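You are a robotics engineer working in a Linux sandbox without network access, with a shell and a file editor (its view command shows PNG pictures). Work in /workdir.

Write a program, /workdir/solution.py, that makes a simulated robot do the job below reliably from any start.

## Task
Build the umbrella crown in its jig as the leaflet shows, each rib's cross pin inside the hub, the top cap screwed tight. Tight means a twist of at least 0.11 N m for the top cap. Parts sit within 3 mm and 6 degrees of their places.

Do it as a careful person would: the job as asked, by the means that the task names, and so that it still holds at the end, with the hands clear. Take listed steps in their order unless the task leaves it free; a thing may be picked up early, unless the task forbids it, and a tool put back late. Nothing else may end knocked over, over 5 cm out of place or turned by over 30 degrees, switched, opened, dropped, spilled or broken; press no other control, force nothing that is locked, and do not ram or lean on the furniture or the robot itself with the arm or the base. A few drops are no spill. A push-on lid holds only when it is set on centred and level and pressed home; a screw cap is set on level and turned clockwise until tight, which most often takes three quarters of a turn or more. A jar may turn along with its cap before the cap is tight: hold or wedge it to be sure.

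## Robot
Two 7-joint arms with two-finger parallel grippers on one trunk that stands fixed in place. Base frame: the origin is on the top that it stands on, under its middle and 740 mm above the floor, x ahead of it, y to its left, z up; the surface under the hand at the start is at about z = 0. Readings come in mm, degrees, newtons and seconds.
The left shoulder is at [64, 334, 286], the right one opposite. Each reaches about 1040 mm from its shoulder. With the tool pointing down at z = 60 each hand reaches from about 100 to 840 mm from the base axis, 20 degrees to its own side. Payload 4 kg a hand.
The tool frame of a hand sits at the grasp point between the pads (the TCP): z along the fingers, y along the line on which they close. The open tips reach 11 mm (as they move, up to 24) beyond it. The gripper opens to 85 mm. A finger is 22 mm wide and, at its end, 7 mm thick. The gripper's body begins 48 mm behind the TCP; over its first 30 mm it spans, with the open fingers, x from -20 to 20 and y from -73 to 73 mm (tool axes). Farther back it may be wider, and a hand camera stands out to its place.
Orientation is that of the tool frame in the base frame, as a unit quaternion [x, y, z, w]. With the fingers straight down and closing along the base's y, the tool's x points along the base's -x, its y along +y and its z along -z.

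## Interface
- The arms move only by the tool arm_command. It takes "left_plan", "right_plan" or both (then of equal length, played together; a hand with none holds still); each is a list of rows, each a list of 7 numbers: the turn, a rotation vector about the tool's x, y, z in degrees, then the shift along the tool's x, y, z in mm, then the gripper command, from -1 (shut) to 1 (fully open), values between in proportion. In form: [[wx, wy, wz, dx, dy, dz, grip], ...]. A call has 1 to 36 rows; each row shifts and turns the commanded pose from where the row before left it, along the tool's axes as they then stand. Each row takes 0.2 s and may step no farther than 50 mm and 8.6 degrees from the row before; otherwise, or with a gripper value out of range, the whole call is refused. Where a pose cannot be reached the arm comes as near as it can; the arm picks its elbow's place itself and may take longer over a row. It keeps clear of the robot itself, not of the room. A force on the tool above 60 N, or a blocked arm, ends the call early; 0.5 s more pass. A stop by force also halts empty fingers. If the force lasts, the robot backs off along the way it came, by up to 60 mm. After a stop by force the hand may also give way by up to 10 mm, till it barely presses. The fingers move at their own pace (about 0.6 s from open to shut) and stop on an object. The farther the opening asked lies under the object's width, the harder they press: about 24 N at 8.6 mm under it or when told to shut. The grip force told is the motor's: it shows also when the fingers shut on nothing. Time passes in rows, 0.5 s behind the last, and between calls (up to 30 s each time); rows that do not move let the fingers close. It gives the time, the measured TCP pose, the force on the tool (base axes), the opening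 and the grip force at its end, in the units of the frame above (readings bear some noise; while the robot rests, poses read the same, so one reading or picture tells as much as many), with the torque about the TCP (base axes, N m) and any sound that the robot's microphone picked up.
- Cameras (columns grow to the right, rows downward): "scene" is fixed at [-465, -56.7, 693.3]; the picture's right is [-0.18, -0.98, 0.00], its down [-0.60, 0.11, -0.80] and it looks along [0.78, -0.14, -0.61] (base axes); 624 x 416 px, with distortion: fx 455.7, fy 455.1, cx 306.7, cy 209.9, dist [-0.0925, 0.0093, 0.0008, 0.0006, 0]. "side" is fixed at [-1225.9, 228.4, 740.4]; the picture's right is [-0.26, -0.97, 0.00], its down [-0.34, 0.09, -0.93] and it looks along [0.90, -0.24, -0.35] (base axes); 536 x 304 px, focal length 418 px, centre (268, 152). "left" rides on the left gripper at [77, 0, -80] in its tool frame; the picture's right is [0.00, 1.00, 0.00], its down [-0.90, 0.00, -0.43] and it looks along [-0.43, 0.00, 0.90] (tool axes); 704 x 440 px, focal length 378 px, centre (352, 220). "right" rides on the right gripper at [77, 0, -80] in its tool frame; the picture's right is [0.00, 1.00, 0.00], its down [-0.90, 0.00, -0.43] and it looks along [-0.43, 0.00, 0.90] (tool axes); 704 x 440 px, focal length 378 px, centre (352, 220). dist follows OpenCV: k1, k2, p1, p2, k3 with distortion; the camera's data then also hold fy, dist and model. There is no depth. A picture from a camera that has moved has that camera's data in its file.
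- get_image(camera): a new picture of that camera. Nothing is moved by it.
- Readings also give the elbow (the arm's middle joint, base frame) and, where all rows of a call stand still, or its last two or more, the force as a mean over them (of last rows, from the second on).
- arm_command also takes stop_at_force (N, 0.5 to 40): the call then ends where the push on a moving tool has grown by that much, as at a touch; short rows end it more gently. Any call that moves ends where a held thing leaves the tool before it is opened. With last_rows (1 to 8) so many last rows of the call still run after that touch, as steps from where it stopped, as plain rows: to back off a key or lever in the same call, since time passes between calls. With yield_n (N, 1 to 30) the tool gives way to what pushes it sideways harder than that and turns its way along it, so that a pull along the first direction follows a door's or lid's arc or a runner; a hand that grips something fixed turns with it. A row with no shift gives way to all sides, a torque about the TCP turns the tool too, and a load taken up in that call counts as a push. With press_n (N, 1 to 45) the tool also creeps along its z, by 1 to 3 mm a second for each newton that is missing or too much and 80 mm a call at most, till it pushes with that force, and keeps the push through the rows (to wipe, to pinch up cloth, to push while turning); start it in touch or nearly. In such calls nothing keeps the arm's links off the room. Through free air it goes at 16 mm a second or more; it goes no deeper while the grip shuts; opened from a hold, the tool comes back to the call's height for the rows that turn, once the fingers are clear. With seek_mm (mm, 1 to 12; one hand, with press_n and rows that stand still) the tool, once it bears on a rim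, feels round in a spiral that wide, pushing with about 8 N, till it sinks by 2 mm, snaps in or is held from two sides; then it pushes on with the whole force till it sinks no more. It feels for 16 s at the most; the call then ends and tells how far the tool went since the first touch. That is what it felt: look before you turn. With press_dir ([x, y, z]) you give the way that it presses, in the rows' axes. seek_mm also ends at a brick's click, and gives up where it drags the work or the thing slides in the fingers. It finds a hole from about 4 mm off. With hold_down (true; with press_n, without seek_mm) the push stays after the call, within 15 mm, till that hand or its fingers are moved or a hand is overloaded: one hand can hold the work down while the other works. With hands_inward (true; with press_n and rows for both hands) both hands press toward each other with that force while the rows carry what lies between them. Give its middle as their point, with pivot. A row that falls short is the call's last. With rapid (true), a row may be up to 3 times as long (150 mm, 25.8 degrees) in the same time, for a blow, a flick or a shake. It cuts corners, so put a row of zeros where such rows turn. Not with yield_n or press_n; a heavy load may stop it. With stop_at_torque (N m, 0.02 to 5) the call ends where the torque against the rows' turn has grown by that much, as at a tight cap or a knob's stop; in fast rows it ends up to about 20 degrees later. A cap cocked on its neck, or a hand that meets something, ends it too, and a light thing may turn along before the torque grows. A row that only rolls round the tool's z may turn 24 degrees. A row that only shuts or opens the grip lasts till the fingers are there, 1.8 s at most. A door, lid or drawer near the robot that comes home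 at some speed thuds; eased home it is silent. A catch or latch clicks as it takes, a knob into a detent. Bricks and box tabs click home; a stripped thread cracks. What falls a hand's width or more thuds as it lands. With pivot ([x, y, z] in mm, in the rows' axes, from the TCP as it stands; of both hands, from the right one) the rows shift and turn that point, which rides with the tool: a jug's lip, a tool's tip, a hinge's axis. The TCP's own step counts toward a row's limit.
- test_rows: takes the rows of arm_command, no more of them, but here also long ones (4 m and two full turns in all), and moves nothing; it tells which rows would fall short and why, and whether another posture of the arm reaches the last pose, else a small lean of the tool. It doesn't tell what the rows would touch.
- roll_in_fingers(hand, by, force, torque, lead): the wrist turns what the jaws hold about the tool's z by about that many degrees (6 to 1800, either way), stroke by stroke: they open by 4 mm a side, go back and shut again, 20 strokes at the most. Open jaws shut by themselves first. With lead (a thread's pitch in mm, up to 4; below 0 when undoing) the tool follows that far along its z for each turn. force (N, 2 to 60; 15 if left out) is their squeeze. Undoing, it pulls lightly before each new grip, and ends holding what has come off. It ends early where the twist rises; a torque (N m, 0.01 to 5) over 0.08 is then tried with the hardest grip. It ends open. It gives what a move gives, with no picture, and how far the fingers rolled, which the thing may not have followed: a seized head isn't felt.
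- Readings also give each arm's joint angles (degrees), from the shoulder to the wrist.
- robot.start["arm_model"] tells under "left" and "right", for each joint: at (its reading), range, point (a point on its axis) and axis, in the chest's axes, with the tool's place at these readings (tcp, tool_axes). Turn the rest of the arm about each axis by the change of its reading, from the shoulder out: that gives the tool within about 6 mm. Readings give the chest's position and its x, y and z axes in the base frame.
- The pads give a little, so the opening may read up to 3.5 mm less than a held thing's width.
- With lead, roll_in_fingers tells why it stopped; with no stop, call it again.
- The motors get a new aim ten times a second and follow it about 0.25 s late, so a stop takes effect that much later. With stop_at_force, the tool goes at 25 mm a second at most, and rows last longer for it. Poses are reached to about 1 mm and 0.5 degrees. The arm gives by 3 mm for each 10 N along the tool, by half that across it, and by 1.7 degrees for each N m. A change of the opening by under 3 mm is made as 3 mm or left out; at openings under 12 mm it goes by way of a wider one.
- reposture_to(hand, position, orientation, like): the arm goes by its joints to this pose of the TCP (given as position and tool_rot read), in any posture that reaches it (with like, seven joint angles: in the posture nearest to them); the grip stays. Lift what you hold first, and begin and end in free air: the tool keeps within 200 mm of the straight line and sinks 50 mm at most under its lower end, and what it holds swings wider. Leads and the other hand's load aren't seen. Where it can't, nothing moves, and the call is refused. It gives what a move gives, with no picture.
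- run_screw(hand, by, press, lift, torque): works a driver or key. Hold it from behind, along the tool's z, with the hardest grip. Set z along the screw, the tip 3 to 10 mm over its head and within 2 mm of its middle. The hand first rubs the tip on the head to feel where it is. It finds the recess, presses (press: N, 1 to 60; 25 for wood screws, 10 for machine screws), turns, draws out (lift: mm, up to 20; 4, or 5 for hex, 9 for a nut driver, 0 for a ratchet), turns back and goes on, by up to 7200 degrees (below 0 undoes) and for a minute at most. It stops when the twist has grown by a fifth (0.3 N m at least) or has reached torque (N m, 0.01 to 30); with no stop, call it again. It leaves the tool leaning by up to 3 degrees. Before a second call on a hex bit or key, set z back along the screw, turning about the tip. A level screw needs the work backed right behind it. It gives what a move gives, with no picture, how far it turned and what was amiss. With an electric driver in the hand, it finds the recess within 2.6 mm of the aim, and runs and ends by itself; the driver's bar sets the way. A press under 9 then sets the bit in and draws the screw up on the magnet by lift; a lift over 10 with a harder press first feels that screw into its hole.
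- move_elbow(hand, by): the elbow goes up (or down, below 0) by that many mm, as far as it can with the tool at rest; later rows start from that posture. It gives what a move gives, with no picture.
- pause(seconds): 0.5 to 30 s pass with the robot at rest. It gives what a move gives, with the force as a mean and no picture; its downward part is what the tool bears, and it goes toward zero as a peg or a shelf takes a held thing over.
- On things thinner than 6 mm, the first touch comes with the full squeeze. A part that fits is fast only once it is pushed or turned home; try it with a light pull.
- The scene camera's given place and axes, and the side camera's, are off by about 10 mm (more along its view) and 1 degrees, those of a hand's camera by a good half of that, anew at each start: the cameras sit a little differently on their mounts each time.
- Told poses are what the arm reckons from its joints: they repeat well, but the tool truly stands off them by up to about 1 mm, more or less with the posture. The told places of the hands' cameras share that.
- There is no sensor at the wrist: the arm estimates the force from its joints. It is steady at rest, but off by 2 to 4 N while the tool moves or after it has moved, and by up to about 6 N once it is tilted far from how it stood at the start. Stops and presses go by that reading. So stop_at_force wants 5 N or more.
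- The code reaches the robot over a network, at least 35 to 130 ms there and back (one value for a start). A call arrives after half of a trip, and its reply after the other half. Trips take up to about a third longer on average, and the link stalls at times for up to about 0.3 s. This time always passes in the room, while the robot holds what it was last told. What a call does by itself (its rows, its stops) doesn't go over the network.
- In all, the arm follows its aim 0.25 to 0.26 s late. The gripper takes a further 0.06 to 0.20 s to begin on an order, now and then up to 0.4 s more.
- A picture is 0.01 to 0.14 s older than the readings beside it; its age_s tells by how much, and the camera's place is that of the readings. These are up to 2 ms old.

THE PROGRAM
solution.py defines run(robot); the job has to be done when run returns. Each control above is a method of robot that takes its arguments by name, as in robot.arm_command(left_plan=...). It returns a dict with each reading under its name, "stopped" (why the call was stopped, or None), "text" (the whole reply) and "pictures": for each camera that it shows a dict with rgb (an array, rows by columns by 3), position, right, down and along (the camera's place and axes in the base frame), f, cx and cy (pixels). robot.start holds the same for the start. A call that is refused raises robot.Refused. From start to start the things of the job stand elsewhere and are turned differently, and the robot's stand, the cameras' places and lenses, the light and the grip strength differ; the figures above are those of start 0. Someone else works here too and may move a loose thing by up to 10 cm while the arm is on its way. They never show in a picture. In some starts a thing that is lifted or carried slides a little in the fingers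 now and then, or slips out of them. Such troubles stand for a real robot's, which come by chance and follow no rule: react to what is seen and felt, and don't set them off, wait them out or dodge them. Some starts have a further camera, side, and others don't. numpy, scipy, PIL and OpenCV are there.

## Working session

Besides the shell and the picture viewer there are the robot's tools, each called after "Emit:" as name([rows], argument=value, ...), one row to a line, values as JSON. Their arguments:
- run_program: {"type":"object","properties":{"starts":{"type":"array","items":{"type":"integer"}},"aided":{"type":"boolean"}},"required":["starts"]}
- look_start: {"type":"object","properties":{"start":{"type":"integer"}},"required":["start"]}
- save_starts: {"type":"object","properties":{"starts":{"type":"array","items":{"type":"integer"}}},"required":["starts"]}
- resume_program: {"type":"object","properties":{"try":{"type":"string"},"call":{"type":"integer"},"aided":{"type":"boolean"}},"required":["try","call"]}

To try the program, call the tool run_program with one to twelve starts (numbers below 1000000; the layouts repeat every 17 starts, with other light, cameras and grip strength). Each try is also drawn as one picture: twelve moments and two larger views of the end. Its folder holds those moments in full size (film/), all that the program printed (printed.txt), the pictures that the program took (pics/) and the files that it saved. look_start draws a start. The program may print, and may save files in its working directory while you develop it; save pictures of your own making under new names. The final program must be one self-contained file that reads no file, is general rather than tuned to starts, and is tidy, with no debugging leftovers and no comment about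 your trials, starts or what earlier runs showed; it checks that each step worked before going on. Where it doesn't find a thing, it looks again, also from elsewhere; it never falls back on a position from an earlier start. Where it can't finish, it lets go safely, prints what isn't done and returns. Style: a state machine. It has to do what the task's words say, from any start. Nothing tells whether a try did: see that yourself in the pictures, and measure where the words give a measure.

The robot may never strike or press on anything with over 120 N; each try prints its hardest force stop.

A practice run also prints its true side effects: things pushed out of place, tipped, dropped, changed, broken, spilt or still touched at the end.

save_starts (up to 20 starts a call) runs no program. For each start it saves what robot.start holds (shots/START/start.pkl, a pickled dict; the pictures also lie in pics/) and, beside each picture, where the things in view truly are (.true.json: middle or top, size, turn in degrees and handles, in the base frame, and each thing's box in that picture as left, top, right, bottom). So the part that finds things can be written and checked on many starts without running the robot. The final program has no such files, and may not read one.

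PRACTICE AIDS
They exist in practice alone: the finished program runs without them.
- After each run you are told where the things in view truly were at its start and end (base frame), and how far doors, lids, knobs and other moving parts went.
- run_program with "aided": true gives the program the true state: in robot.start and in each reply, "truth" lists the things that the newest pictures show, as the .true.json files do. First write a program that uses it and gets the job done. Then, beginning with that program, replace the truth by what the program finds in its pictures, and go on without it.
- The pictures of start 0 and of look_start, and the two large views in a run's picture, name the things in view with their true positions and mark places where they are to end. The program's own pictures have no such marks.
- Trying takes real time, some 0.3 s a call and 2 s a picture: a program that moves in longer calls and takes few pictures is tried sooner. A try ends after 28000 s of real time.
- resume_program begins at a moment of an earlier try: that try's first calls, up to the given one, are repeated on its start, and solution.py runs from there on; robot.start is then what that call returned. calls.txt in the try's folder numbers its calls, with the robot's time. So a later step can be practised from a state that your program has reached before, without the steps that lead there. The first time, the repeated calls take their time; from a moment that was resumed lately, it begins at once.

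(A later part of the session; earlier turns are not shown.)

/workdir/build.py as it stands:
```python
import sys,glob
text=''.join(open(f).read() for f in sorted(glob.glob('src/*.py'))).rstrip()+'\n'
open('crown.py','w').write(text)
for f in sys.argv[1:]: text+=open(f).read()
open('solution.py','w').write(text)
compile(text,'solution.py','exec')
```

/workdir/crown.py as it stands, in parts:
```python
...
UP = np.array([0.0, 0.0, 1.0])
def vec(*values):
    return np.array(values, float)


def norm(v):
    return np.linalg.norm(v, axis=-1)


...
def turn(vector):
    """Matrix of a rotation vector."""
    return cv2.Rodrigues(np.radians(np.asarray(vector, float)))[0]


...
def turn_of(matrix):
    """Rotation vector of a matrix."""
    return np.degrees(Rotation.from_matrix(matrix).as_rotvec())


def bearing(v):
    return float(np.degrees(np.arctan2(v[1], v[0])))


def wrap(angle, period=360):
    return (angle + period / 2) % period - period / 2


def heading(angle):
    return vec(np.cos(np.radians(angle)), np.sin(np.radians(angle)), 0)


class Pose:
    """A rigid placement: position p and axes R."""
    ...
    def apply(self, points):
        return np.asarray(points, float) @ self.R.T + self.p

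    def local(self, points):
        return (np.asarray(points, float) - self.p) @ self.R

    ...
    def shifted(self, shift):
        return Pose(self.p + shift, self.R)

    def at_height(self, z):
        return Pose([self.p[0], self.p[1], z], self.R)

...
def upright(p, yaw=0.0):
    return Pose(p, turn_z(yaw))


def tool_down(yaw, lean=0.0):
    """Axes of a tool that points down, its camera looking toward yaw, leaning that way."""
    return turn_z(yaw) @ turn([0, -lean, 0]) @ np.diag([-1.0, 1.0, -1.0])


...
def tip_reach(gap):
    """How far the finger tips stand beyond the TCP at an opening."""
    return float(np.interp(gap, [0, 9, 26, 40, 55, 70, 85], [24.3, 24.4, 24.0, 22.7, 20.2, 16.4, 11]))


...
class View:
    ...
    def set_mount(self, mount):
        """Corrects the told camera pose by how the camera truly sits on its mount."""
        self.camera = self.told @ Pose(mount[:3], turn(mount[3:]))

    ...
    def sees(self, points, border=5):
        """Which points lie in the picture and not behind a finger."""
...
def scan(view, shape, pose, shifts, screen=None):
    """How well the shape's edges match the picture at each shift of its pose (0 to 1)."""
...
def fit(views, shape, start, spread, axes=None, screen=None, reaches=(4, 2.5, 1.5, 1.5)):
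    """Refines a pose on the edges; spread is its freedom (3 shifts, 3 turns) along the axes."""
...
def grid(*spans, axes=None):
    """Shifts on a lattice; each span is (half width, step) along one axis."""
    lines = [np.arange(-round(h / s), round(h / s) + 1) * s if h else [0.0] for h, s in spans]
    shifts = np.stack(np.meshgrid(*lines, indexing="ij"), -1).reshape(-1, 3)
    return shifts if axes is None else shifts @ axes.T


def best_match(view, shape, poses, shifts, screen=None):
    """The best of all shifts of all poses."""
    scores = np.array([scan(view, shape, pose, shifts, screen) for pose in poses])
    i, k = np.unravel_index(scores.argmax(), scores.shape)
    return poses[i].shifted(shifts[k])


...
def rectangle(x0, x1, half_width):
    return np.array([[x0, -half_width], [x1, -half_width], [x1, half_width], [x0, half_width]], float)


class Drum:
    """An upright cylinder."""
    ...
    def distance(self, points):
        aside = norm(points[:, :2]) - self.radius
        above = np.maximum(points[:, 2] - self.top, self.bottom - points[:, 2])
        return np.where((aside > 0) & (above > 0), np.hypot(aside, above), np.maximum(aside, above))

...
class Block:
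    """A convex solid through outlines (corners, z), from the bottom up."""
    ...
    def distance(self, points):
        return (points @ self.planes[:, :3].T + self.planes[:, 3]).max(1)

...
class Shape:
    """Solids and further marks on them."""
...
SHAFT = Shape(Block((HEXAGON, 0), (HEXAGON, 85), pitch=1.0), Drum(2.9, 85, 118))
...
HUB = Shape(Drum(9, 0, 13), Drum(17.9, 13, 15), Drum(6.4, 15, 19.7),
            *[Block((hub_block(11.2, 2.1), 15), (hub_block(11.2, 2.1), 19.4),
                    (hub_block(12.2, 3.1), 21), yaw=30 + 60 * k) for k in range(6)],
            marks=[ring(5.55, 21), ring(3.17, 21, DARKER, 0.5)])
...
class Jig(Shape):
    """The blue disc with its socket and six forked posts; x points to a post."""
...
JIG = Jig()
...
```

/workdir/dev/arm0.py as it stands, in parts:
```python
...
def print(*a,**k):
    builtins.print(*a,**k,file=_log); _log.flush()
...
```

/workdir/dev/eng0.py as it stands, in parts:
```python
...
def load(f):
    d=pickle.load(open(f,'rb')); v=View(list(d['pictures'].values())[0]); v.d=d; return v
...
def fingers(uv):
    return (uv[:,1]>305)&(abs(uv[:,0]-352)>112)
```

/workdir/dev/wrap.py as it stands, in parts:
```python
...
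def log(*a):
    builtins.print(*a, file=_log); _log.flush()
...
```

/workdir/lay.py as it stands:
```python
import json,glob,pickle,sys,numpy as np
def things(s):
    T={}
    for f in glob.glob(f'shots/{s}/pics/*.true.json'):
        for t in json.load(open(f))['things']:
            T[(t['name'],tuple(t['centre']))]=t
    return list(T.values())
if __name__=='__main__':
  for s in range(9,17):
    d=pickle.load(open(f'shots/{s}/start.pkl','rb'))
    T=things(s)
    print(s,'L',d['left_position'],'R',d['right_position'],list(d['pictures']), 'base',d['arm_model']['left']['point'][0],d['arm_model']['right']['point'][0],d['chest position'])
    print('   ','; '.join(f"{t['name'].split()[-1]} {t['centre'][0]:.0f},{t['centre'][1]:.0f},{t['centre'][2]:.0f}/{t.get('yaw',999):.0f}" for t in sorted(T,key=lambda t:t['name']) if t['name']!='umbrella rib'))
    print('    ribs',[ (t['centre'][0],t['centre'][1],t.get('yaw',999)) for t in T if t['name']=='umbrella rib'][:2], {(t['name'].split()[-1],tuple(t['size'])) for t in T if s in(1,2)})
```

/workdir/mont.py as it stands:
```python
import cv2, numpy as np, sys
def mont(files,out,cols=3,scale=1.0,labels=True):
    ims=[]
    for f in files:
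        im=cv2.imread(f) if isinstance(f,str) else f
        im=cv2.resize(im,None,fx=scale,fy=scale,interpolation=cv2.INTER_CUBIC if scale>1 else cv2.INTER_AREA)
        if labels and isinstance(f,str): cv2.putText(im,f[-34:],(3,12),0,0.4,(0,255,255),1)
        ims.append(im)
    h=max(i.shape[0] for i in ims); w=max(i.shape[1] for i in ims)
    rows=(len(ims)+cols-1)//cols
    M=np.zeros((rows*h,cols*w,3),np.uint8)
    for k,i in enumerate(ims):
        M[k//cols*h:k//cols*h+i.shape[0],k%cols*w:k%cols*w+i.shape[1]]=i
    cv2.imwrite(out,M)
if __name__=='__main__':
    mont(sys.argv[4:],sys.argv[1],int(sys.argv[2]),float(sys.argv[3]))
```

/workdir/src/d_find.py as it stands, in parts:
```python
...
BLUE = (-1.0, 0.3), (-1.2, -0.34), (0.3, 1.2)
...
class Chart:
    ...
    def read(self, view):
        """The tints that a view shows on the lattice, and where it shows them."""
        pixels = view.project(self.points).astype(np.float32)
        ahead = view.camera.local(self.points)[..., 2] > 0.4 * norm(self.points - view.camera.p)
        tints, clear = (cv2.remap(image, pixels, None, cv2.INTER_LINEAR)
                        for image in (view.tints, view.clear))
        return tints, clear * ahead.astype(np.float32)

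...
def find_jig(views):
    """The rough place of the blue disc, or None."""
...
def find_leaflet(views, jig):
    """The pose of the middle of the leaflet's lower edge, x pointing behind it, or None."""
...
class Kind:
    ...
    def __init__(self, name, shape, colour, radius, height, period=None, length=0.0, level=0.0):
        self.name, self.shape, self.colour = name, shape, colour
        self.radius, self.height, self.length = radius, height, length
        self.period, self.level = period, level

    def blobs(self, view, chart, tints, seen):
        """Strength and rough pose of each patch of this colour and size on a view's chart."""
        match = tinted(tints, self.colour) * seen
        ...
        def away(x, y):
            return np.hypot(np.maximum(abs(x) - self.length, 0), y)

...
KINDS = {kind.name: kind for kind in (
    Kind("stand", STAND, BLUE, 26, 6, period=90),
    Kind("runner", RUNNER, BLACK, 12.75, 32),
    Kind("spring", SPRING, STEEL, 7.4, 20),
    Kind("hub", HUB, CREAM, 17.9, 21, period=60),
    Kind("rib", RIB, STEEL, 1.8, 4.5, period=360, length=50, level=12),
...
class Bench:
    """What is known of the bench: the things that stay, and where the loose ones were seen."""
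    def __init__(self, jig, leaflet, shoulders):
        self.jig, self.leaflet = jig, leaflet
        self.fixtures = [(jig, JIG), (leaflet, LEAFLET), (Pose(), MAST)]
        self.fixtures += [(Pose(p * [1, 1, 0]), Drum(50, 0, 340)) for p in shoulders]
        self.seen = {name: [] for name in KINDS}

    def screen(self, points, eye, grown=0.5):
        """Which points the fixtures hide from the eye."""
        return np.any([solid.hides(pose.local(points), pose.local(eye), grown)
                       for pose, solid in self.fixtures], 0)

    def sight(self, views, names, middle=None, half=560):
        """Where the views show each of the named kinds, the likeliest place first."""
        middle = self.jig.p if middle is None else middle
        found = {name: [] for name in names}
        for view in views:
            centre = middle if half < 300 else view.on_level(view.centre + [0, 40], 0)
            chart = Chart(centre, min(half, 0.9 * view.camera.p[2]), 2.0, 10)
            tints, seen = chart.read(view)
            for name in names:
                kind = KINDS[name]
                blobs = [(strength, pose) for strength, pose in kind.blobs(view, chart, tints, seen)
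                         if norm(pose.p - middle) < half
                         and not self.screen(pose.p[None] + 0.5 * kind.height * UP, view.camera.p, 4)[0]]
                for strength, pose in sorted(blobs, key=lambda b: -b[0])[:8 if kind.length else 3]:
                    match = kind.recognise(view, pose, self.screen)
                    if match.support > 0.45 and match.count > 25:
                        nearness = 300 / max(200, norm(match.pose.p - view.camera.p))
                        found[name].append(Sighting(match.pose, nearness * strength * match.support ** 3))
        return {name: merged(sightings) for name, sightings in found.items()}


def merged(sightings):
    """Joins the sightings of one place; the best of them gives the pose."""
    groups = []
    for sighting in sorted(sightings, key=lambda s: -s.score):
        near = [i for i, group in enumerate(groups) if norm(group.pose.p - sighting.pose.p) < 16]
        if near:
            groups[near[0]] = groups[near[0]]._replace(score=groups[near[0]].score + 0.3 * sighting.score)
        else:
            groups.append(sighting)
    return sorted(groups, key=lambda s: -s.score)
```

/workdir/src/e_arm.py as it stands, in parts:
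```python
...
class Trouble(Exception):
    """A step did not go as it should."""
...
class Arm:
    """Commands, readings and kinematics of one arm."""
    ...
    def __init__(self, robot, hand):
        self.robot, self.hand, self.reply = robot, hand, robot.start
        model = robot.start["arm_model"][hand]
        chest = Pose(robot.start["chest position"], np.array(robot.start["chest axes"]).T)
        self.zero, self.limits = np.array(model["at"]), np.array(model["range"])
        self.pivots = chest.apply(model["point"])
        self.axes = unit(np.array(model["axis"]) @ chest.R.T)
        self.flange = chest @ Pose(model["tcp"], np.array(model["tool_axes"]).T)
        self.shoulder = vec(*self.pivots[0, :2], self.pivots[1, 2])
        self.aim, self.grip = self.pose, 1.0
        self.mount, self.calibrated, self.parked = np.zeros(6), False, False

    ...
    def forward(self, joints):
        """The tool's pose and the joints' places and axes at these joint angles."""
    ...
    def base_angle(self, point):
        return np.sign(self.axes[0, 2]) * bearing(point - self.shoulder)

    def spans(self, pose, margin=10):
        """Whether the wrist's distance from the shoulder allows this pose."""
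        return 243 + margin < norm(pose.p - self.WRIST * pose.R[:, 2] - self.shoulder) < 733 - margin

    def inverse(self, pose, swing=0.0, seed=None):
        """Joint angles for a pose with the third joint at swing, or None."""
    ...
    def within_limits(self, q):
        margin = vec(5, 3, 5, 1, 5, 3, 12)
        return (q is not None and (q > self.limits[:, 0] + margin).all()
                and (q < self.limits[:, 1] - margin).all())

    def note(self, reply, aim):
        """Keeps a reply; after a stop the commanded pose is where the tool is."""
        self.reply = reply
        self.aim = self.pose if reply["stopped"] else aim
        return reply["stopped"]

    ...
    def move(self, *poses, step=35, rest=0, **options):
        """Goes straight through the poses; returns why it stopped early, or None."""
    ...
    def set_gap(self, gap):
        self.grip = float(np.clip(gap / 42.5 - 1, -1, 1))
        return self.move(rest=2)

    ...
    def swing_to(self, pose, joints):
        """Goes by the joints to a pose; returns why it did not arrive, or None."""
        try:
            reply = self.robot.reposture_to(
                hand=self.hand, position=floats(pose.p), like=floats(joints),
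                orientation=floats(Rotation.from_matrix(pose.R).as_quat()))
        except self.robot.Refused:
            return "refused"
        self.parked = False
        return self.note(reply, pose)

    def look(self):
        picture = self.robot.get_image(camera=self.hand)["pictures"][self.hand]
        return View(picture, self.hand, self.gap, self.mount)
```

```bash
cd /workdir && python3 - <<'E'
p='/workdir/src/d_find.py'; s=open(p).read()
s=s.replace('''        self.seen = {name: [] for name in KINDS}
''','''        self.seen = {name: [] for name in KINDS}
        self.crown = Drum(15, 0, Jig.SOCKET)
        self.shaft_waits = True
''')
s=s.replace('''        return {name: merged(sightings) for name, sightings in found.items()}
''','''        return {name: merged(sightings) for name, sightings in found.items()}

    def update(self, views, names, middle=None, half=560):
        """Takes in new views; what they should have shown again and do not becomes doubtful."""
        def in_view(point):
            return ((middle is None or norm(point - middle) < half)
                    and any(view.sees(point[None], 40)[0] and not self.screen(point[None], view.camera.p, 8)[0]
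                            for view in views))

        fresh = self.sight(views, names, middle, half)
        for name, sightings in fresh.items():
            old = [s._replace(score=s.score * (0.2 if in_view(s.pose.p) else 1)) for s in self.seen[name]
                   if all(norm(s.pose.p - new.pose.p) > 16 for new in sightings)]
            self.seen[name] = merged(sightings + old)
        return fresh

    def forget(self, name, place):
        self.seen[name] = [s for s in self.seen[name] if norm(s.pose.p - place) > 16]

    def obstacles(self, but=None):
        """The solids that a hand has to keep off, but for the part at the place but."""
        solids = self.fixtures + [(self.jig, self.crown)]
        if but is None or norm((but - self.jig.p)[:2]) > Jig.RADIUS:
            solids.append((self.jig, Drum(Jig.RADIUS, 0, Jig.FLOOR)))
        for name, sightings in self.seen.items():
            for pose, _ in sightings[:6 if name == "rib" else 1]:
                if but is None or norm((pose.p - but)[:2]) > 16:
                    solids.append((pose, KINDS[name].bulk))
                    if name == "stand" and self.shaft_waits:
                        solids.append((pose, Drum(6, 0, 125)))
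        return solids

    def clearance(self, tools, balls, but=None):
        """The least distance from the obstacles of balls that ride on a tool at these poses."""
        centres = np.concatenate([tool.apply(balls[:, :3]) for tool in tools])
        radii = np.tile(balls[:, 3], len(tools))
        floor = (centres[:, 2] - radii)[radii > 10].min()
        return min(floor, *[(solid.distance(pose.local(centres)) - radii).min()
                            for pose, solid in self.obstacles(but)])
''')
s=s.replace('''        self.period, self.level = period, level
''','''        self.period, self.level = period, level
        self.bulk = Shape(Block((rectangle(-57, 57, 3.5), -12), (rectangle(-57, 57, 3.5), 6), pitch=50),
                          ) if length else Drum(radius, 0, height) if colour != BLUE else shape
''')
open(p,'w').write(s)
p='/workdir/src/e_arm.py'; s=open(p).read()
s=s.replace("self.mount, self.calibrated, self.parked = np.zeros(6), False, False","self.home = self.pose.p\n        self.mount, self.jig, self.parked = np.zeros(6), None, False")
s=s.replace('''    def note(self''','''    def posture(self, poses):
        """Joint angles for the first pose from which all the poses are in reach, or None."""
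        if not all(self.spans(pose) for pose in poses):
            return None
        for swing in (0, 15, -15, 30, -30, 42, -42):
            joints = [self.inverse(poses[0], swing)]
            for pose in poses[1:]:
                if self.within_limits(joints[-1]):
                    joints.append(self.inverse(pose, seed=joints[-1]))
            if self.within_limits(joints[-1]):
                return joints[0]
        return None

    def note(self''')
open(p,'w').write(s.rstrip()+'\n\n\n')
E
cat > src/f_plan.py <<'E'
# ---------------------------------------------------------------- planning


def hand_balls(gap):
    """Balls (x, y, z, radius) that cover the hand at an opening, in tool axes."""
    tip, y = tip_reach(gap), gap / 2
    side = [(x, y + 3.5, tip - z, 4.5) for x in (-7, 0, 7) for z in (4.5, 12, 20, 28)]
    side += [(0, y + 9, tip - 11, 8), (0, y + 9, tip - 24, 8), (0, y + 15, tip - 42, 14),
             (0, 42 + 0.3 * y, -58, 19), (0, 26, -68, 21), (84, 22, -93, 18), (-42, 12, -83, 19)]
    middle = [(0, 0, -68, 21), (0, 0, -112, 46), (55, 0, -95, 18), (84, 0, -93, 18), (0, 0, -165, 48),
              (48, 0, -168, 35), (0, 0, -230, 50), (0, 0, -305, 60)]
    return np.array(side + [(x, -y, z, r) for x, y, z, r in side] + middle, float)


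def backed(tool, distance):
    """A tool pose drawn back along the fingers."""
    return tool.shifted(-distance * tool.R[:, 2])


def backed_to(tool, z):
    return backed(tool, (tool.p[2] - z) / tool.R[2, 2])


class Step:
    """One part of the build: how it is gripped, and where it ends in the jig.

    width and tips tell what the fingers close on and how far down they reach, in the part's
    frame; seat is the height of that frame in the finished crown.
    """

    def __init__(self, name, width, tips, opening, seat, sector=None):
        self.name, self.width, self.tips, self.opening = name, width, tips, opening
        self.seat, self.sector = seat, sector
        self.kind = KINDS["stand" if name == "shaft" else name]
        self.shape = SHAFT if name == "shaft" else self.kind.shape
        self.height = 118 if name == "shaft" else self.kind.height
        self.period = 60 if name == "shaft" else self.kind.period

    def grip_yaws(self, part):
        if self.name == "rib":
            return [part.yaw]
        return part.yaw + np.arange(0, 360, 60 if self.name == "shaft" else 15)

    def grip(self, part, yaw, lean=0.0):
        """The tool's pose for gripping the part."""
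        R = tool_down(yaw, lean)
        corner = vec(11 * np.sign(lean), 0, tip_reach(self.width))
        place = part.apply([RIB_GRIP if self.name == "rib" else 0, 0, self.tips])
        return Pose(place - 3 * np.sign(lean) * heading(yaw) - R @ corner, R)

    def goals(self, jig):
        """The poses in which the part is right in the jig."""
        if self.name == "rib":
            return [jig @ upright([0, 0, 0], 60 * self.sector) @ Pose([RIB_RADIUS, 0, self.seat])]
        return [jig @ upright([0, 0, self.seat], yaw) for yaw in range(0, 360, self.period or 15)]


RIB_GRIP, RIB_RADIUS = -12.0, 55.5 + 8.7
TIP_HEIGHT = 130.0
STEPS = [Step("shaft", 9, 62, 26, 10),
         Step("runner", 25.5, 26.5, 42, 32),
         Step("spring", 15, 7, 30, 64),
         Step("hub", 35.6, 9, 52, 82),
         *[Step("rib", 3.6, -1, 15, 97, sector) for sector in range(6)],
         Step("plate", 17, 3.8, 32, 103),
         Step("washer", 22, 0.9, 38, 112),
         Step("cap", 28, 4, 44, 118)]

Plan = namedtuple("Plan", "arm tool joints room")


def best_plan(bench, options, balls, rise, but, least):
    """The roomiest of the options (arm, tool pose, cost) that is in reach, coming from rise away."""
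    ranked = []
    for arm, tool, cost in options:
        way = [backed(tool, distance) for distance in np.linspace(rise, 0, 6)]
        if arm.spans(way[0]) and arm.spans(tool):
            room = bench.clearance(way, balls, but)
            if room > least:
                ranked.append((cost - min(room, 10), arm, way, room))
    best = None
    for cost, arm, way, room in sorted(ranked, key=lambda option: option[0]):
        if best and cost >= best[0]:
            break
        joints = arm.posture([way[0], way[-1]])
        if joints is not None:
            cost += abs(joints[2]) / 8 + max(0, abs(joints[6]) - 120) / 15 + abs(joints[6] - arm.joints[6]) / 100
            if not best or cost < best[0]:
                best = cost, Plan(arm, way[-1], joints, room)
    return best and best[1]


def safe_height(bench, arm, goal, joints, balls):
    """The lowest height at which the arm can swing by its joints to above the goal, and its joints there."""
    for z in np.arange(max(goal.p[2], 170), 481, 30):
        first, last = backed_to(arm.aim, max(z, arm.aim.p[2])), backed_to(goal, z)
        if not arm.spans(first, 0):
            break
        a, b = arm.inverse(first, seed=arm.joints), arm.inverse(last, seed=joints)
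        if a is None or b is None:
            continue
        count = int(np.abs(b - a)[:6].max() / 2 + abs(b - a)[6] / 12) + 2
        if bench is None or bench.clearance([arm.forward(q)[0] for q in np.linspace(a, b, count)], balls) > 18:
            return first, last, b
    raise Trouble("there is no free way for the hand")


E
cat > src/g_job.py <<'E'
# ---------------------------------------------------------------- the job


class Job:
    """The state machine: each state is a method that returns the next one."""

    def __init__(self, robot):
        self.arms = [Arm(robot, "right"), Arm(robot, "left")]
        self.arm, self.bench = self.arms[0], None
        self.todo = list(STEPS)
        self.part = self.held = self.plan = None

    @property
    def step(self):
        return self.todo[0]

    # -------- moves

    def go(self, *poses, **options):
        why = self.arm.move(*poses, **options)
        if why:
            raise Trouble(f"the {self.arm.hand} arm stopped: {why}")

    def balls(self):
        """Balls that cover the hand and what it holds."""
        balls = hand_balls(self.arm.gap)
        if self.held is None:
            return balls
        kind = self.step.kind
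        if kind.length:
            points = [(x, 0, 2, 6) for x in range(-55, 56, 10)]
        else:
            points = [(0, 0, z, 6 if self.step.name == "shaft" else kind.radius) for z in range(4, self.step.height, 10)]
        points = np.array(points, float)
        return np.vstack([balls, np.c_[self.held.apply(points[:, :3]), points[:, 3]]])

    def travel(self, goal, joints=None):
        """Takes the hand up, over the things on the bench, and down to the goal."""
        arm = self.arm
        joints = arm.posture([goal]) if joints is None else joints
        if joints is None:
            raise Trouble("a place is out of reach")
        if arm.parked:
            last = backed_to(goal, max(goal.p[2], 340))
            joints = arm.inverse(last, seed=joints)
        else:
            first, last, joints = safe_height(self.bench, arm, goal, joints, self.balls())
            if norm(first.p - arm.aim.p) > 1:
                self.go(first)
        why = arm.swing_to(last, joints)
        if why:
            raise Trouble(f"the {arm.hand} arm stopped: {why}")
        self.go(goal, rest=2)

    def park(self, arm):
        """Folds an arm up over its own base."""
        if not arm.parked:
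            if arm.aim.p[2] < 330:
                arm.move(backed_to(arm.aim, 340))
            joints = vec(arm.base_angle(arm.home), -15, 0, 40, 0, 120, np.clip(arm.joints[6], -90, 90))
            if arm.swing_to(arm.forward(joints)[0], joints):
                raise Trouble(f"the {arm.hand} arm cannot get out of the way")
            arm.parked = True

    def use(self, arm):
        """Gives the bench to one arm."""
        for other in self.arms:
            if other is not arm:
                self.park(other)
        self.arm = arm
        if arm.jig is None:
            self.calibrate(self.bench.jig)

    def look_round(self, place):
        """Four views from above a place."""
        arm, views = self.arm, []
        inward = bearing(arm.shoulder - place)
        for angle in np.array([135, 45, -45, -135]) * (1 if arm.joints[6] > 0 else -1):
            self.travel(Pose(place, tool_down(inward + angle)))
            views.append(arm.look())
        return views

    def calibrate(self, near):
        """Learns how the camera sits and where this arm finds the jig; returns the views."""
        arm, views = self.arm, []
        inward, place = bearing(arm.shoulder - near.p), near.p + 185 * UP
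        side = 1 if arm.joints[6] > 0 else -1
        self.travel(Pose(place + (0 if self.bench else 200) * UP, tool_down(inward + 90 * side)))
        self.go(Pose(place, arm.aim.R), rest=2)
        views.append(arm.look())
        self.travel(Pose(place, tool_down(inward - 90 * side)))
        views.append(arm.look())
        for shift in (-45, 45):
            self.go(Pose(place + arm.aim.R @ vec(20, shift, 0), arm.aim.R), rest=2)
            views.append(arm.look())
        mount, jig = calibrate(views, near)
        log("CAL", arm.hand, mount, jig.pose.p, jig.pose.yaw, jig.support)
        if jig.support < 0.6:
            raise Trouble("the jig is not seen clearly")
        turns = round((near.yaw - jig.pose.yaw) / 60) if self.bench else 0
        arm.mount, arm.jig = mount, jig.pose @ upright([0, 0, 0], 60 * turns)
        return views

    def align(self, goal, tolerance=0.15):
        """Brings the measured pose of the tool onto the goal."""
        arm = self.arm
        for _ in range(6):
            error, spin = goal.p - arm.pose.p, turn_of(goal.R @ arm.pose.R.T)
            log("ALIGN", error, spin)
            if norm(error[:2]) < tolerance and abs(error[2]) < 0.7 and norm(spin) < 0.4:
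                break
            self.go(Pose(arm.aim.p + error, turn(spin) @ arm.aim.R), rest=2)

    # -------- states

    def survey(self):
        views = []
        for arm in self.arms:
            arm.move(arm.aim.at_height(400))
        for arm in self.arms:
            self.arm = arm
            views += self.look_round(arm.aim.p)
            if arm is self.arms[0]:
                self.park(arm)
        near = find_jig(views)
        if near is None:
            raise Trouble("the jig is not found")
        views += self.calibrate(near)
        for view in views:
            if view.hand == self.arm.hand:
                view.set_mount(self.arm.mount)
        leaflet = find_leaflet(views, self.arm.jig)
        self.bench = Bench(self.arm.jig, leaflet, [arm.shoulder for arm in self.arms])
        self.bench.update(views, list(KINDS))
        log("SEEN", leaflet.p, leaflet.yaw, {n: [(s.pose.p[:2].round().tolist(), round(s.score, 2)) for s in v[:6]] for n, v in self.bench.seen.items()})
        return self.choose

    def choose(self):
        if not self.todo:
            return self.finish
        step = self.step
        log("STEP", step.name, step.sector)
        if not self.bench.seen[step.kind.name]:
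            raise Trouble("not found")
        self.part = self.bench.seen[step.kind.name][0].pose
        if step.name == "shaft":
            self.part = self.part.shifted(6 * UP)
        self.plan_grip()
        return self.approach

    def plan_grip(self, keep=None):
        step, part = self.step, self.part
        rise = step.height - step.tips + 90
        for leans in ([0], [12, -12, 24, -24, 36]):
            options = [(arm, step.grip(part, yaw, lean), abs(lean) / 6 + 6 * (arm is not self.arm)
                        + (0 if keep is None else min(4, abs(wrap(yaw - keep)) / 5)))
                       for arm in self.arms for yaw in step.grip_yaws(part) for lean in leans]
            self.plan = best_plan(self.bench, options, hand_balls(step.opening), rise, part.p, 1.5)
            if self.plan:
                log("PLAN", self.plan.arm.hand, self.plan.tool.p, wrap(self.plan.tool.yaw + 180), self.plan.tool.tilt, self.plan.joints.round(), self.plan.room)
                return
        raise Trouble("no hand can grip it")

    def refind(self, names, half):
        """Looks at the part again; returns how far it is from where it was taken to be."""
        step, view = self.step, self.arm.look()
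        fresh = self.bench.update([view], names, self.part.p, half)[step.kind.name]
        log("REFIND", [(s.pose.p.round(1).tolist(), round(s.pose.yaw, 1), round(s.score, 2)) for s in fresh])
        fresh = [s.pose for s in fresh if s.score > 0.12]
        if not fresh:
            raise Trouble("lost")
        part = min(fresh, key=lambda pose: norm(pose.p - self.part.p))
        if step.name == "shaft":
            poses = [part @ upright([0, 0, 6], yaw) for yaw in range(0, 60, 3)]
            shifts = grid((1.2, 0.3), (1.2, 0.3), (0, 1))
            log("HEX", part.yaw, np.array([scan(view, SHAFT, p, shifts).max() for p in poses]).round(2))
            part = best_match(view, SHAFT, poses, shifts)
            found = fit([view], SHAFT, part, [1, 1, 0, 0, 0, 3])
            log("SHAFT", found.pose.p, found.pose.yaw, found.support)
            part = found.pose
        moved, self.part = norm(part.p - self.part.p), part
        return moved

    def approach(self):
        step = self.step
        self.use(self.plan.arm)
        arm, over = self.arm, step.height - step.tips
        arm.grip = step.opening / 42.5 - 1
        self.travel(backed(self.plan.tool, over + 90), self.plan.joints)
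        self.refind([name for name in KINDS if self.bench.seen[name]], 130)
        self.plan_grip(keep=arm.aim.yaw + 180)
        if self.plan.arm is not arm:
            return self.approach
        high = backed(self.plan.tool, over + 90)
        if norm(high.p - arm.aim.p) > 25 or norm(turn_of(high.R @ arm.aim.R.T)) > 20:
            self.travel(high, self.plan.joints)
        self.go(high, backed(self.plan.tool, over + 20), rest=2)
        if self.refind([step.kind.name], 60) > 5:
            return self.choose
        return self.grasp

    def grasp(self):
        step, arm = self.step, self.arm
        yaw = min(step.grip_yaws(self.part), key=lambda y: abs(wrap(y - arm.aim.yaw - 180))) if step.period else arm.aim.yaw + 180
        lean = np.sign(arm.aim.R[:, 2] @ heading(yaw)) * round(self.plan.tool.tilt)
        tool = step.grip(self.part, yaw, lean)
        self.go(backed(tool, 6), step=12, rest=1)
        self.align(backed(tool, 6), 0.4)
        self.go(arm.aim.shifted(tool.p - arm.pose.p), step=4, rest=2, stop_at_force=8)
        arm.set_gap(0)
        view = arm.look()
        found = fit([view], step.shape, self.part, [2, 2, 0, 0, 0, 3 if step.period else 0])
        self.held = arm.pose.inverse() @ found.pose
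        log("GRIP", arm.gap, "held", self.held.p, (found.pose.p - self.part.p), found.pose.yaw - self.part.yaw, found.support)
        if abs(arm.gap - step.width) > 2:
            raise Trouble("missed")
        self.bench.forget(step.kind.name, self.part.p) if step.name != "shaft" else None
        self.bench.shaft_waits &= step.name != "shaft"
        self.go(arm.aim.shifted(30 * UP), step=10)
        return self.carry

    def carry(self):
        step, arm = self.step, self.arm
        entry = Jig.SOCKET if step.name == "shaft" else 108 if step.name == "rib" else TIP_HEIGHT
        options = [(arm, goal @ self.held.inverse(), 0) for goal in step.goals(arm.jig)]
        crown, self.bench.crown = self.bench.crown, Drum(1, 0, 1)
        plan = best_plan(self.bench, options, hand_balls(step.width), entry - step.seat + 40, arm.jig.p, -50)
        self.bench.crown = crown
        if plan is None:
            raise Trouble("the jig is out of reach")
        self.goal = plan.tool @ self.held
        log("PLACE", plan.tool.p, wrap(plan.tool.yaw + 180), plan.joints.round(), plan.room)
        aside = vec(0, 0, 0) if step.name in ("rib", "shaft") else -40 * plan.tool.R[:, 0]
        self.travel(plan.tool.shifted((entry - step.seat + 12) * UP + aside), plan.joints)
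        view = arm.look()
        found = fit([view], step.shape, arm.pose @ self.held, [1, 1, 0, 0.5, 0.5, 2 if step.period else 0])
        log("HOVER", (arm.pose.inverse() @ found.pose).p - self.held.p, found.pose.tilt, found.support)
        if step.name == "shaft":
            jig = fit([view], JIG, arm.jig, [2, 2, 0, 0, 0, 1])
            log("JIGHERE", jig.pose.p - arm.jig.p, jig.support)
            self.goal = self.goal.shifted(jig.pose.p - arm.jig.p)
        elif step.name == "rib":
            hub = fit([view], HUB, arm.jig.shifted(STEPS[3].seat * UP), [2, 2, 0, 0, 0, 3])
            log("HUBHERE", hub.pose.p - arm.jig.p, hub.pose.yaw - arm.jig.yaw, hub.support)
            self.goal = self.goal.shifted((hub.pose.p - arm.jig.p) * [1, 1, 0])
        else:
            tip = Shape(Drum(2.9, -12, 0))
            start = best_match(view, tip, [arm.jig.shifted(TIP_HEIGHT * UP)], grid((3, 0.3), (3, 0.3), (0, 1)))
            tip = fit([view], tip, start, [1, 1, 0, 0, 0, 0])
            log("TIPHERE", tip.pose.p - arm.jig.p, tip.support)
            self.goal = self.goal.shifted((tip.pose.p - arm.jig.p) * [1, 1, 0])
        self.held = arm.pose.inverse() @ found.pose
        self.entry = entry
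        return self.seat

    def seat(self):
        step, arm = self.step, self.arm
        tool = self.goal @ self.held.inverse()
        above = tool.shifted((self.entry - step.seat + 3) * UP)
        self.go(above.shifted(9 * UP), above, step=12, rest=2)
        self.align(above)
        why = arm.move(arm.aim.at_height(tool.p[2] - (6 if step.name not in ("rib", "runner") else 0)), step=3, stop_at_force=7)
        log("SEAT", step.name, (arm.pose @ self.held).p - arm.jig.p, why)
        arm.look()
        arm.set_gap(step.width + 12)
        self.held = None
        self.go(arm.aim.at_height(TIP_HEIGHT + 45), step=20, rest=2)
        arm.look()
        self.bench.crown = Drum(20, 0, TIP_HEIGHT + 8)
        self.todo.pop(0)
        return self.choose

    def finish(self):
        return None


def run(robot):
    job = Job(robot)
    state = job.survey
    while state:
        state = state()
E
cat > dev/t_part.py <<'E'
def run(robot):
    job = Job(robot); job.todo=job.todo[:1]
    state = job.survey
    while state:
        state = state()
    a=job.arm
    # measure the tip: views and a touch
    for d in (0,30,60):
        job.go(Pose(a.jig.p+[0,0,175]-d*a.aim.R[:,0],a.aim.R),rest=2); a.look()
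    job.go(Pose(a.jig.p+[0,0,170],a.aim.R)); a.set_gap(0)
    a.move(a.aim.at_height(140),step=2,stop_at_force=6); log('TOUCH',a.pose.p[2]-24.3)
    job.go(a.aim.at_height(200))
E
python3 build.py dev/wrap.py dev/t_part.py
```

```text
(no output)
```

Emit:
run_program(starts=[6])

```text
start 6: the program crashed; ended at 25 s after 15 calls; force stops 0; side effects: none; picture: runs/011_start6/film.png
truly, at the start (base frame, mm): umbrella shaft middle [293.0, 408.0, 65.0], turned -125.0 degrees; black runner middle [413.0, 378.0, 16.0], turned -159.0 degrees; buffer spring middle [354.0, 339.0, 10.0], turned 27.0 degrees; slotted hub middle [418.0, 524.0, 10.0], turned -55.0 degrees; brass lock plate middle [524.0, 450.0, 5.0], turned -114.0 degrees; red washer middle [203.0, 354.0, 3.0], turned -109.0 degrees; umbrella rib middle [218.0, 20.0, 15.0], turned -14.0 degrees; umbrella rib middle [210.0, -9.0, 15.0], turned -16.0 degrees; umbrella rib middle [202.0, -38.0, 15.0], turned -15.0 degrees; umbrella rib middle [194.0, -67.0, 15.0], turned -14.0 degrees; umbrella rib middle [186.0, -96.0, 15.0], turned -15.0 degrees; umbrella rib middle [178.0, -125.0, 15.0], turned -16.0 degrees; top cap middle [394.0, 457.0, 9.0], turned -12.0 degrees; crown leaflet middle [612.0, 135.0, 133.0], turned -85.0 degrees; shaft stand middle [293.0, 408.0, 13.0], turned -125.0 degrees; rib rest middle [194.0, -51.0, 6.0], turned -105.0 degrees
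truly, at the end (base frame, mm): umbrella shaft middle [293.0, 408.0, 65.0], turned -125.0 degrees; black runner middle [413.0, 378.0, 16.0], turned -159.0 degrees; buffer spring middle [354.0, 339.0, 10.0], turned 27.0 degrees; slotted hub middle [418.0, 524.0, 10.0], turned -55.0 degrees; brass lock plate middle [524.0, 450.0, 5.0], turned -114.0 degrees; red washer middle [203.0, 354.0, 3.0], turned -109.0 degrees; umbrella rib middle [218.0, 20.0, 15.0], turned -14.0 degrees; umbrella rib middle [210.0, -9.0, 15.0], turned -16.0 degrees; umbrella rib middle [202.0, -38.0, 15.0], turned -15.0 degrees; umbrella rib middle [194.0, -67.0, 15.0], turned -14.0 degrees; umbrella rib middle [186.0, -96.0, 15.0], turned -15.0 degrees; umbrella rib middle [178.0, -125.0, 15.0], turned -16.0 degrees; top cap middle [394.0, 457.0, 9.0], turned -12.0 degrees; crown leaflet middle [612.0, 135.0, 133.0], turned -85.0 degrees; rib rest middle [194.0, -51.0, 6.0], turned -105.0 degrees
truly, parts that move: white tip turns from 0 (shut) to 90 (open) degrees: -5 at the start, -5 to -5 on the way, -5 at the end
Traceback (most recent call last):
  File "solution.py", line 1320, in run
    state = state()
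  File "solution.py", line 1134, in survey
    self.park(arm)
    ~~~~~~~~~^^^^^
  File "solution.py", line 1072, in park
    raise Trouble(f"the {arm.hand} arm cannot get out of the way")
<run_path>.Trouble: the right arm cannot get out of the way
```

```bash
cd /workdir && tail -5 runs/011_start6/log.txt | cut -c1-400; tail -3 runs/011_start6/calls.txt | cut -c1-500; wc -l src/*.py; python3 - <<'E'
from tools import *
class R: start=pickle.load(open('shots/6/start.pkl','rb'))
a=Arm(R,'right'); print(a.limits.T, a.shoulder)
for q in ([-15,40,120],[-5,25,115],[-10,55,120],[0,60,120],[-10,30,110]):
    j=vec(a.base_angle(a.home),q[0],0,q[1],0,q[2],0); t,pl,_=a.forward(j); print(q,norm((t.p-a.shoulder)[:2]).round(),t.p,t.tilt,pl[3],norm(t.p-309*t.R[:,2]-a.shoulder))
E
```

```text
   . r t18.0 aim [376.4   6.4 400. ] y-178 t0 err [ 0.  -0.1 -0.2] F[ 2.1 -1.   0.1] g85.3 q[ 47  21   0  64   0  95 -45]  
   [v002] right [375.88   6.17 399.55]
   . r t23.4 aim [376.4   6.4 400. ] y92 t0 err [ 0.   0.3 -0.3] F[-0.2  0.1  1.5] g85.3 q[  47   21    0   64    0   95 -135]  
   . r t24.7 aim [376.4   6.4 400. ] y92 t0 err [ 0.   0.3 -0.3] F[-0.1 -0.1  1.4] g85.3 q[  47   21    0   64    0   95 -135]  
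   [v003] right [376.06   6.64 399.67]
12 23.4 s reposture_to
13 24.7 s arm_command
14 24.8 s get_image
  101 src/a_head.py
  220 src/b_view.py
  200 src/c_shapes.py
  229 src/d_find.py
  153 src/e_arm.py
  107 src/f_plan.py
  281 src/g_job.py
 1291 total
[[-175. -126. -175.    2. -175. -117. -175.]
 [ 175.  126.  175.  145.  175.  117.  175.]] [  60.13 -329.78  285.9 ]
[-15, 40, 120] 201.0 [ 197.03 -182.08  723.64] 35.00018933460908 [ -10.59 -412.85  692.33] 691.2825640926677
[-5, 25, 115] 290.0 [ 257.47 -117.79  781.56] 45.000207062882836 [  38.89 -360.22  705.09] 717.6935550389638
[-10, 55, 120] 229.0 [ 216.09 -161.8   623.56] 15.000093985113192 [  13.96 -386.74  700.28] 653.4068497647858
[0, 60, 120] 272.0 [ 245.48 -130.53  554.34] 0.0 [  64.01 -333.5   706.7 ] 638.3477913377488
[-10, 30, 110] 271.0 [ 245.04 -131.02  796.67] 50.00021372792315 [  13.96 -386.74  700.28] 710.2385604059315
```

```bash
cd /workdir && sed -i 's/-15, 0, 40, 0, 120, np.clip/-12, 0, 35, 0, 112, np.clip/' src/g_job.py && python3 build.py dev/wrap.py dev/t_part.py
```

```text
(no output)
```

Emit:
run_program(starts=[6])

```text
start 6: the program crashed; ended at 28 s after 15 calls; force stops 0; side effects: none; picture: runs/012_start6/film.png
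truly, at the start (base frame, mm): umbrella shaft middle [293.0, 408.0, 65.0], turned -125.0 degrees; black runner middle [413.0, 378.0, 16.0], turned -159.0 degrees; buffer spring middle [354.0, 339.0, 10.0], turned 27.0 degrees; slotted hub middle [418.0, 524.0, 10.0], turned -55.0 degrees; brass lock plate middle [524.0, 450.0, 5.0], turned -114.0 degrees; red washer middle [203.0, 354.0, 3.0], turned -109.0 degrees; umbrella rib middle [218.0, 20.0, 15.0], turned -14.0 degrees; umbrella rib middle [210.0, -9.0, 15.0], turned -16.0 degrees; umbrella rib middle [202.0, -38.0, 15.0], turned -15.0 degrees; umbrella rib middle [194.0, -67.0, 15.0], turned -14.0 degrees; umbrella rib middle [186.0, -96.0, 15.0], turned -15.0 degrees; umbrella rib middle [178.0, -125.0, 15.0], turned -16.0 degrees; top cap middle [394.0, 457.0, 9.0], turned -12.0 degrees; crown leaflet middle [612.0, 135.0, 133.0], turned -85.0 degrees; shaft stand middle [293.0, 408.0, 13.0], turned -125.0 degrees; rib rest middle [194.0, -51.0, 6.0], turned -105.0 degrees
truly, at the end (base frame, mm): umbrella shaft middle [293.0, 408.0, 65.0], turned -125.0 degrees; black runner middle [413.0, 378.0, 16.0], turned -159.0 degrees; buffer spring middle [354.0, 339.0, 10.0], turned 27.0 degrees; slotted hub middle [418.0, 524.0, 10.0], turned -55.0 degrees; brass lock plate middle [524.0, 450.0, 5.0], turned -114.0 degrees; red washer middle [203.0, 354.0, 3.0], turned -109.0 degrees; umbrella rib middle [218.0, 20.0, 15.0], turned -14.0 degrees; umbrella rib middle [210.0, -9.0, 15.0], turned -16.0 degrees; umbrella rib middle [202.0, -38.0, 15.0], turned -15.0 degrees; umbrella rib middle [194.0, -67.0, 15.0], turned -14.0 degrees; umbrella rib middle [186.0, -96.0, 15.0], turned -15.0 degrees; umbrella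 rib middle [178.0, -125.0, 15.0], turned -16.0 degrees; top cap middle [394.0, 457.0, 9.0], turned -12.0 degrees
truly, parts that move: white tip turns from 0 (shut) to 90 (open) degrees: -5 at the start, -5 to -5 on the way, -5 at the end
Traceback (most recent call last):
  File "solution.py", line 1320, in run
    state = state()
  File "solution.py", line 1134, in survey
    self.park(arm)
    ~~~~~~~~~^^^^^
  File "solution.py", line 1072, in park
    raise Trouble(f"the {arm.hand} arm cannot get out of the way")
<run_path>.Trouble: the right arm cannot get out of the way
```

```bash
cd /workdir && sed -n '/CAL/,$p' $(ls -d runs/*_start6|tail -1)/log.txt | cut -c1-330
```

```text
(no output)
```

```bash
cd /workdir && python3 - <<'E'
p='/workdir/src/e_arm.py'; s=open(p).read()
s=s.replace('''        except self.robot.Refused:
            return "refused"''','''        except self.robot.Refused as refusal:
            return str(refusal)''')
open(p,'w').write(s)
E
cat >> dev/wrap.py <<'E'
_swing = Arm.swing_to
def _swinging(self, pose, joints):
    r = _swing(self, pose, joints)
    if r: log("   SWING FAILED", pose.p, joints.round(), r[:300])
    return r
Arm.swing_to = _swinging
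E
cat > dev/t_x.py <<'E'
def run(robot):
    job = Job(robot); R,L=job.arms
    for a in job.arms: a.move(a.aim.at_height(400))
    for a in (R,L):
      for q in ([-12,35,112,-90],[-12,35,112,0],[-10,40,105,0],[-5,25,115,0],[-5,25,115,90],[-5,40,100,0],[-15,40,90,0],[-25,40,90,0],[0,60,100,0]):
        j=vec(a.base_angle(a.home),q[0],0,q[1],0,q[2],q[3]); log(q); a.swing_to(a.forward(j)[0],j)
E
python3 build.py dev/wrap.py dev/t_x.py
```

```text
(no output)
```

Emit:
run_program(starts=[6])

```text
start 6: the program ran to its end; ended at 63 s after 20 calls; force stops 0; side effects: none; picture: runs/013_start6/film.png
truly, at the start (base frame, mm): umbrella shaft middle [293.0, 408.0, 65.0], turned -125.0 degrees; black runner middle [413.0, 378.0, 16.0], turned -159.0 degrees; buffer spring middle [354.0, 339.0, 10.0], turned 27.0 degrees; slotted hub middle [418.0, 524.0, 10.0], turned -55.0 degrees; brass lock plate middle [524.0, 450.0, 5.0], turned -114.0 degrees; red washer middle [203.0, 354.0, 3.0], turned -109.0 degrees; umbrella rib middle [218.0, 20.0, 15.0], turned -14.0 degrees; umbrella rib middle [210.0, -9.0, 15.0], turned -16.0 degrees; umbrella rib middle [202.0, -38.0, 15.0], turned -15.0 degrees; umbrella rib middle [194.0, -67.0, 15.0], turned -14.0 degrees; umbrella rib middle [186.0, -96.0, 15.0], turned -15.0 degrees; umbrella rib middle [178.0, -125.0, 15.0], turned -16.0 degrees; top cap middle [394.0, 457.0, 9.0], turned -12.0 degrees; crown leaflet middle [612.0, 135.0, 133.0], turned -85.0 degrees; shaft stand middle [293.0, 408.0, 13.0], turned -125.0 degrees; rib rest middle [194.0, -51.0, 6.0], turned -105.0 degrees
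truly, at the end (base frame, mm): umbrella shaft middle [293.0, 408.0, 65.0], turned -125.0 degrees; black runner middle [413.0, 378.0, 16.0], turned -159.0 degrees; buffer spring middle [354.0, 339.0, 10.0], turned 27.0 degrees; slotted hub middle [418.0, 524.0, 10.0], turned -55.0 degrees; brass lock plate middle [524.0, 450.0, 5.0], turned -114.0 degrees; red washer middle [203.0, 354.0, 3.0], turned -109.0 degrees; umbrella rib middle [218.0, 20.0, 15.0], turned -14.0 degrees; umbrella rib middle [210.0, -9.0, 15.0], turned -16.0 degrees; umbrella rib middle [202.0, -38.0, 15.0], turned -15.0 degrees; umbrella rib middle [194.0, -67.0, 15.0], turned -14.0 degrees; umbrella rib middle [186.0, -96.0, 15.0], turned -15.0 degrees; umbrella rib middle [178.0, -125.0, 15.0], turned -16.0 degrees; top cap middle [394.0, 457.0, 9.0], turned -12.0 degrees
truly, parts that move: white tip turns from 0 (shut) to 90 (open) degrees: -5 at the start, -5 to -5 on the way, -5 at the end
```

```bash
cd /workdir && cat $(ls -d runs/*_start6|tail -1)/log.txt | cut -c1-260
```

```text
   . r t1.0 aim [376.4   6.4 400. ] y0 t0 err [ 0.1 -0.5  0.6] F[ 0.5  0.5 -1.5] g85.3 q[ 48  20   3  64  -1  95 134]  
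   . l t2.2 aim [462.2 547.6 400. ] y0 t0 err [ 0.  -0.2 -0.3] F[0.5 1.7 1. ] g85.3 q[  -3   22   42   66  -15   97 -139]  
[-12, 35, 112, -90]
   . r t13.6 aim [ 233.16 -143.56  768.  ] y137 t45 err [ 9.24  6.36 -6.5 ] F[-2.1  1.2  2.8] g85.3 q[ 46 -11   0  35   0 112 -86] stopped (right hand): the arm was blocked (upper arm on something outside); the commanded pose is now the meas the right upper ar
   SWING FAILED [ 233.16 -143.56  768.  ] [ 47. -12.   0.  35.   0. 112. -90.] stopped (right hand): the arm was blocked (upper arm on something outside); the commanded pose is now the measured one
[-12, 35, 112, 0]
   . r t15.7 aim [ 233.15 -143.66  767.92] y-133 t45 err [12.25  8.36 -8.92] F[-1.2  0.5  0.4] g85.3 q[ 48 -10   0  36   1 112 -72] stopped (right hand): the arm was blocked (upper arm on something outside); the commanded pose is now the meas the right upper a
   SWING FAILED [ 233.15 -143.66  767.92] [ 47. -12.   0.  35.   0. 112.   0.] stopped (right hand): the arm was blocked (upper arm on something outside); the commanded pose is now the measured one
[-10, 40, 105, 0]
   . r t20.1 aim [ 266.55 -108.13  753.6 ] y-133 t45 err [0.45 0.23 0.1 ] F[-2.2  1.5  1. ] g85.3 q[ 49 -10   1  40   1 105   0]  the right upper arm leant on something, up to 36 N | hardest press of base, trunk or arm so far: 65 N | stops so far: 2
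[-5, 25, 115, 0]
   . r t21.6 aim [ 257.47 -117.79  781.56] y-133 t45 err [ 0.43  0.29 -0.16] F[-1.6  0.2  1.5] g85.3 q[ 49  -5   2  25   0 115   0]  hardest press of base, trunk or arm so far: 65 N | stops so far: 2
[-5, 25, 115, 90]
   . r t26.9 aim [ 257.58 -117.84  781.61] y-43 t45 err [-0.08 -0.26  0.39] F[-0.3  1.9  1.4] g85.3 q[ 49  -5   1  25   1 115  90]  hardest press of base, trunk or arm so far: 65 N | stops so far: 2
[-5, 40, 100, 0]
   . r t32.3 aim [307.32 -64.76 743.66] y-133 t45 err [-0.12  0.06 -0.26] F[0.6 0.2 1.5] g85.3 q[ 40  -5  -4  40  -2 100   1]  hardest press of base, trunk or arm so far: 65 N | stops so far: 2
[-15, 40, 90, 0]
   . r t33.6 aim [ 267.58 -107.03  846.35] y-133 t65 err [ 18.92  18.53 -35.25] F[-0.7  2.3  0.6] g85.3 q[ 45 -11   0  39  -2  94   1] stopped (right hand): the arm was blocked (upper arm on something outside); the commanded pose is now the meas the right uppe
   SWING FAILED [ 267.58 -107.03  846.35] [ 47. -15.   0.  40.   0.  90.   0.] stopped (right hand): the arm was blocked (upper arm on something outside); the commanded pose is now the measured one
[-25, 40, 90, 0]
   . r t34.7 aim [ 197.76 -181.3   890.68] y-133 t75 err [ 87.44  92.6  -76.28] F[-1.   2.5  0.3] g85.3 q[ 45 -11   0  39  -2  94   1] stopped (right hand): the arm was blocked (upper arm on something outside); the commanded pose is now the meas the right uppe
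   SWING FAILED [ 197.76 -181.3   890.68] [ 47. -25.   0.  40.   0.  90.   0.] stopped (right hand): the arm was blocked (upper arm on something outside); the commanded pose is now the measured one
[0, 60, 100, 0]
   . r t36.5 aim [317.99 -53.4  572.98] y-133 t20 err [-0.19  0.   -0.58] F[0.  0.1 1.3] g85.3 q[ 44   0  -3  60   0 100   0]  the right upper arm leant on something, up to 8 N | hardest press of base, trunk or arm so far: 65 N | stops so far: 4
[-12, 35, 112, -90]
   . l t39.8 aim [284.07 449.91 767.94] y-62 t45 err [-0.37 -0.21 -0.04] F[-1.3  1.3 -1. ] g85.3 q[-28 -12   0  35   0 112 -90]  hardest press of base, trunk or arm so far: 65 N | stops so far: 4
[-12, 35, 112, 0]
   . l t45.1 aim [284.05 449.92 767.93] y-152 t45 err [ 0.05 -0.12  0.07] F[ 0.2  1.  -0.3] g85.3 q[-27 -12   0  35   1 112  -1]  hardest press of base, trunk or arm so far: 65 N | stops so far: 4
[-10, 40, 105, 0]
   . l t46.3 aim [326.94 473.12 753.61] y-152 t45 err [ 0.36  0.48 -0.51] F[-1.2 -1.3 -1.5] g85.3 q[-26 -10   1  40   1 105  -1]  hardest press of base, trunk or arm so far: 65 N | stops so far: 4
[-5, 25, 115, 0]
   . l t47.8 aim [315.28 466.81 781.55] y-152 t45 err [ 0.02 -0.01 -0.05] F[-1.6  0.2 -0.3] g85.3 q[-26  -5   1  25   1 115   0]  hardest press of base, trunk or arm so far: 65 N | stops so far: 4
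[-5, 25, 115, 90]
   . l t53.1 aim [315.28 466.82 781.56] y118 t45 err [0.32 0.48 0.04] F[-0.7 -1.7 -0.5] g85.3 q[-30  -5   0  25  -1 115  90]  hardest press of base, trunk or arm so far: 65 N | stops so far: 4
[-5, 40, 100, 0]
   . l t58.5 aim [379.3  501.43 743.68] y-152 t45 err [-0.5  -0.03 -0.38] F[-0.4 -0.1 -1. ] g85.3 q[-29  -5   0  40   0 100   0]  hardest press of base, trunk or arm so far: 65 N | stops so far: 4
[-15, 40, 90, 0]
   . l t59.8 aim [328.26 473.84 846.37] y-152 t65 err [ 0.14  0.36 -0.17] F[-0.8 -0.4 -0.4] g85.3 q[-28 -15   0  39   0  90   0]  hardest press of base, trunk or arm so far: 65 N | stops so far: 4
[-25, 40, 90, 0]
   . l t61.1 aim [238.58 425.35 890.71] y-152 t75 err [0.42 0.15 0.09] F[ 0.2 -0.4 -0.2] g85.3 q[-28 -25   0  40   0  90   0]  hardest press of base, trunk or arm so far: 65 N | stops so far: 4
[0, 60, 100, 0]
   . l t63.0 aim [393.03 508.85 573.01] y-152 t20 err [ 0.27 -0.45 -1.01] F[ 0.2 -0.3  1.5] g85.3 q[-27   0   2  60   0 100   0]  hardest press of base, trunk or arm so far: 65 N | stops so far: 4
```

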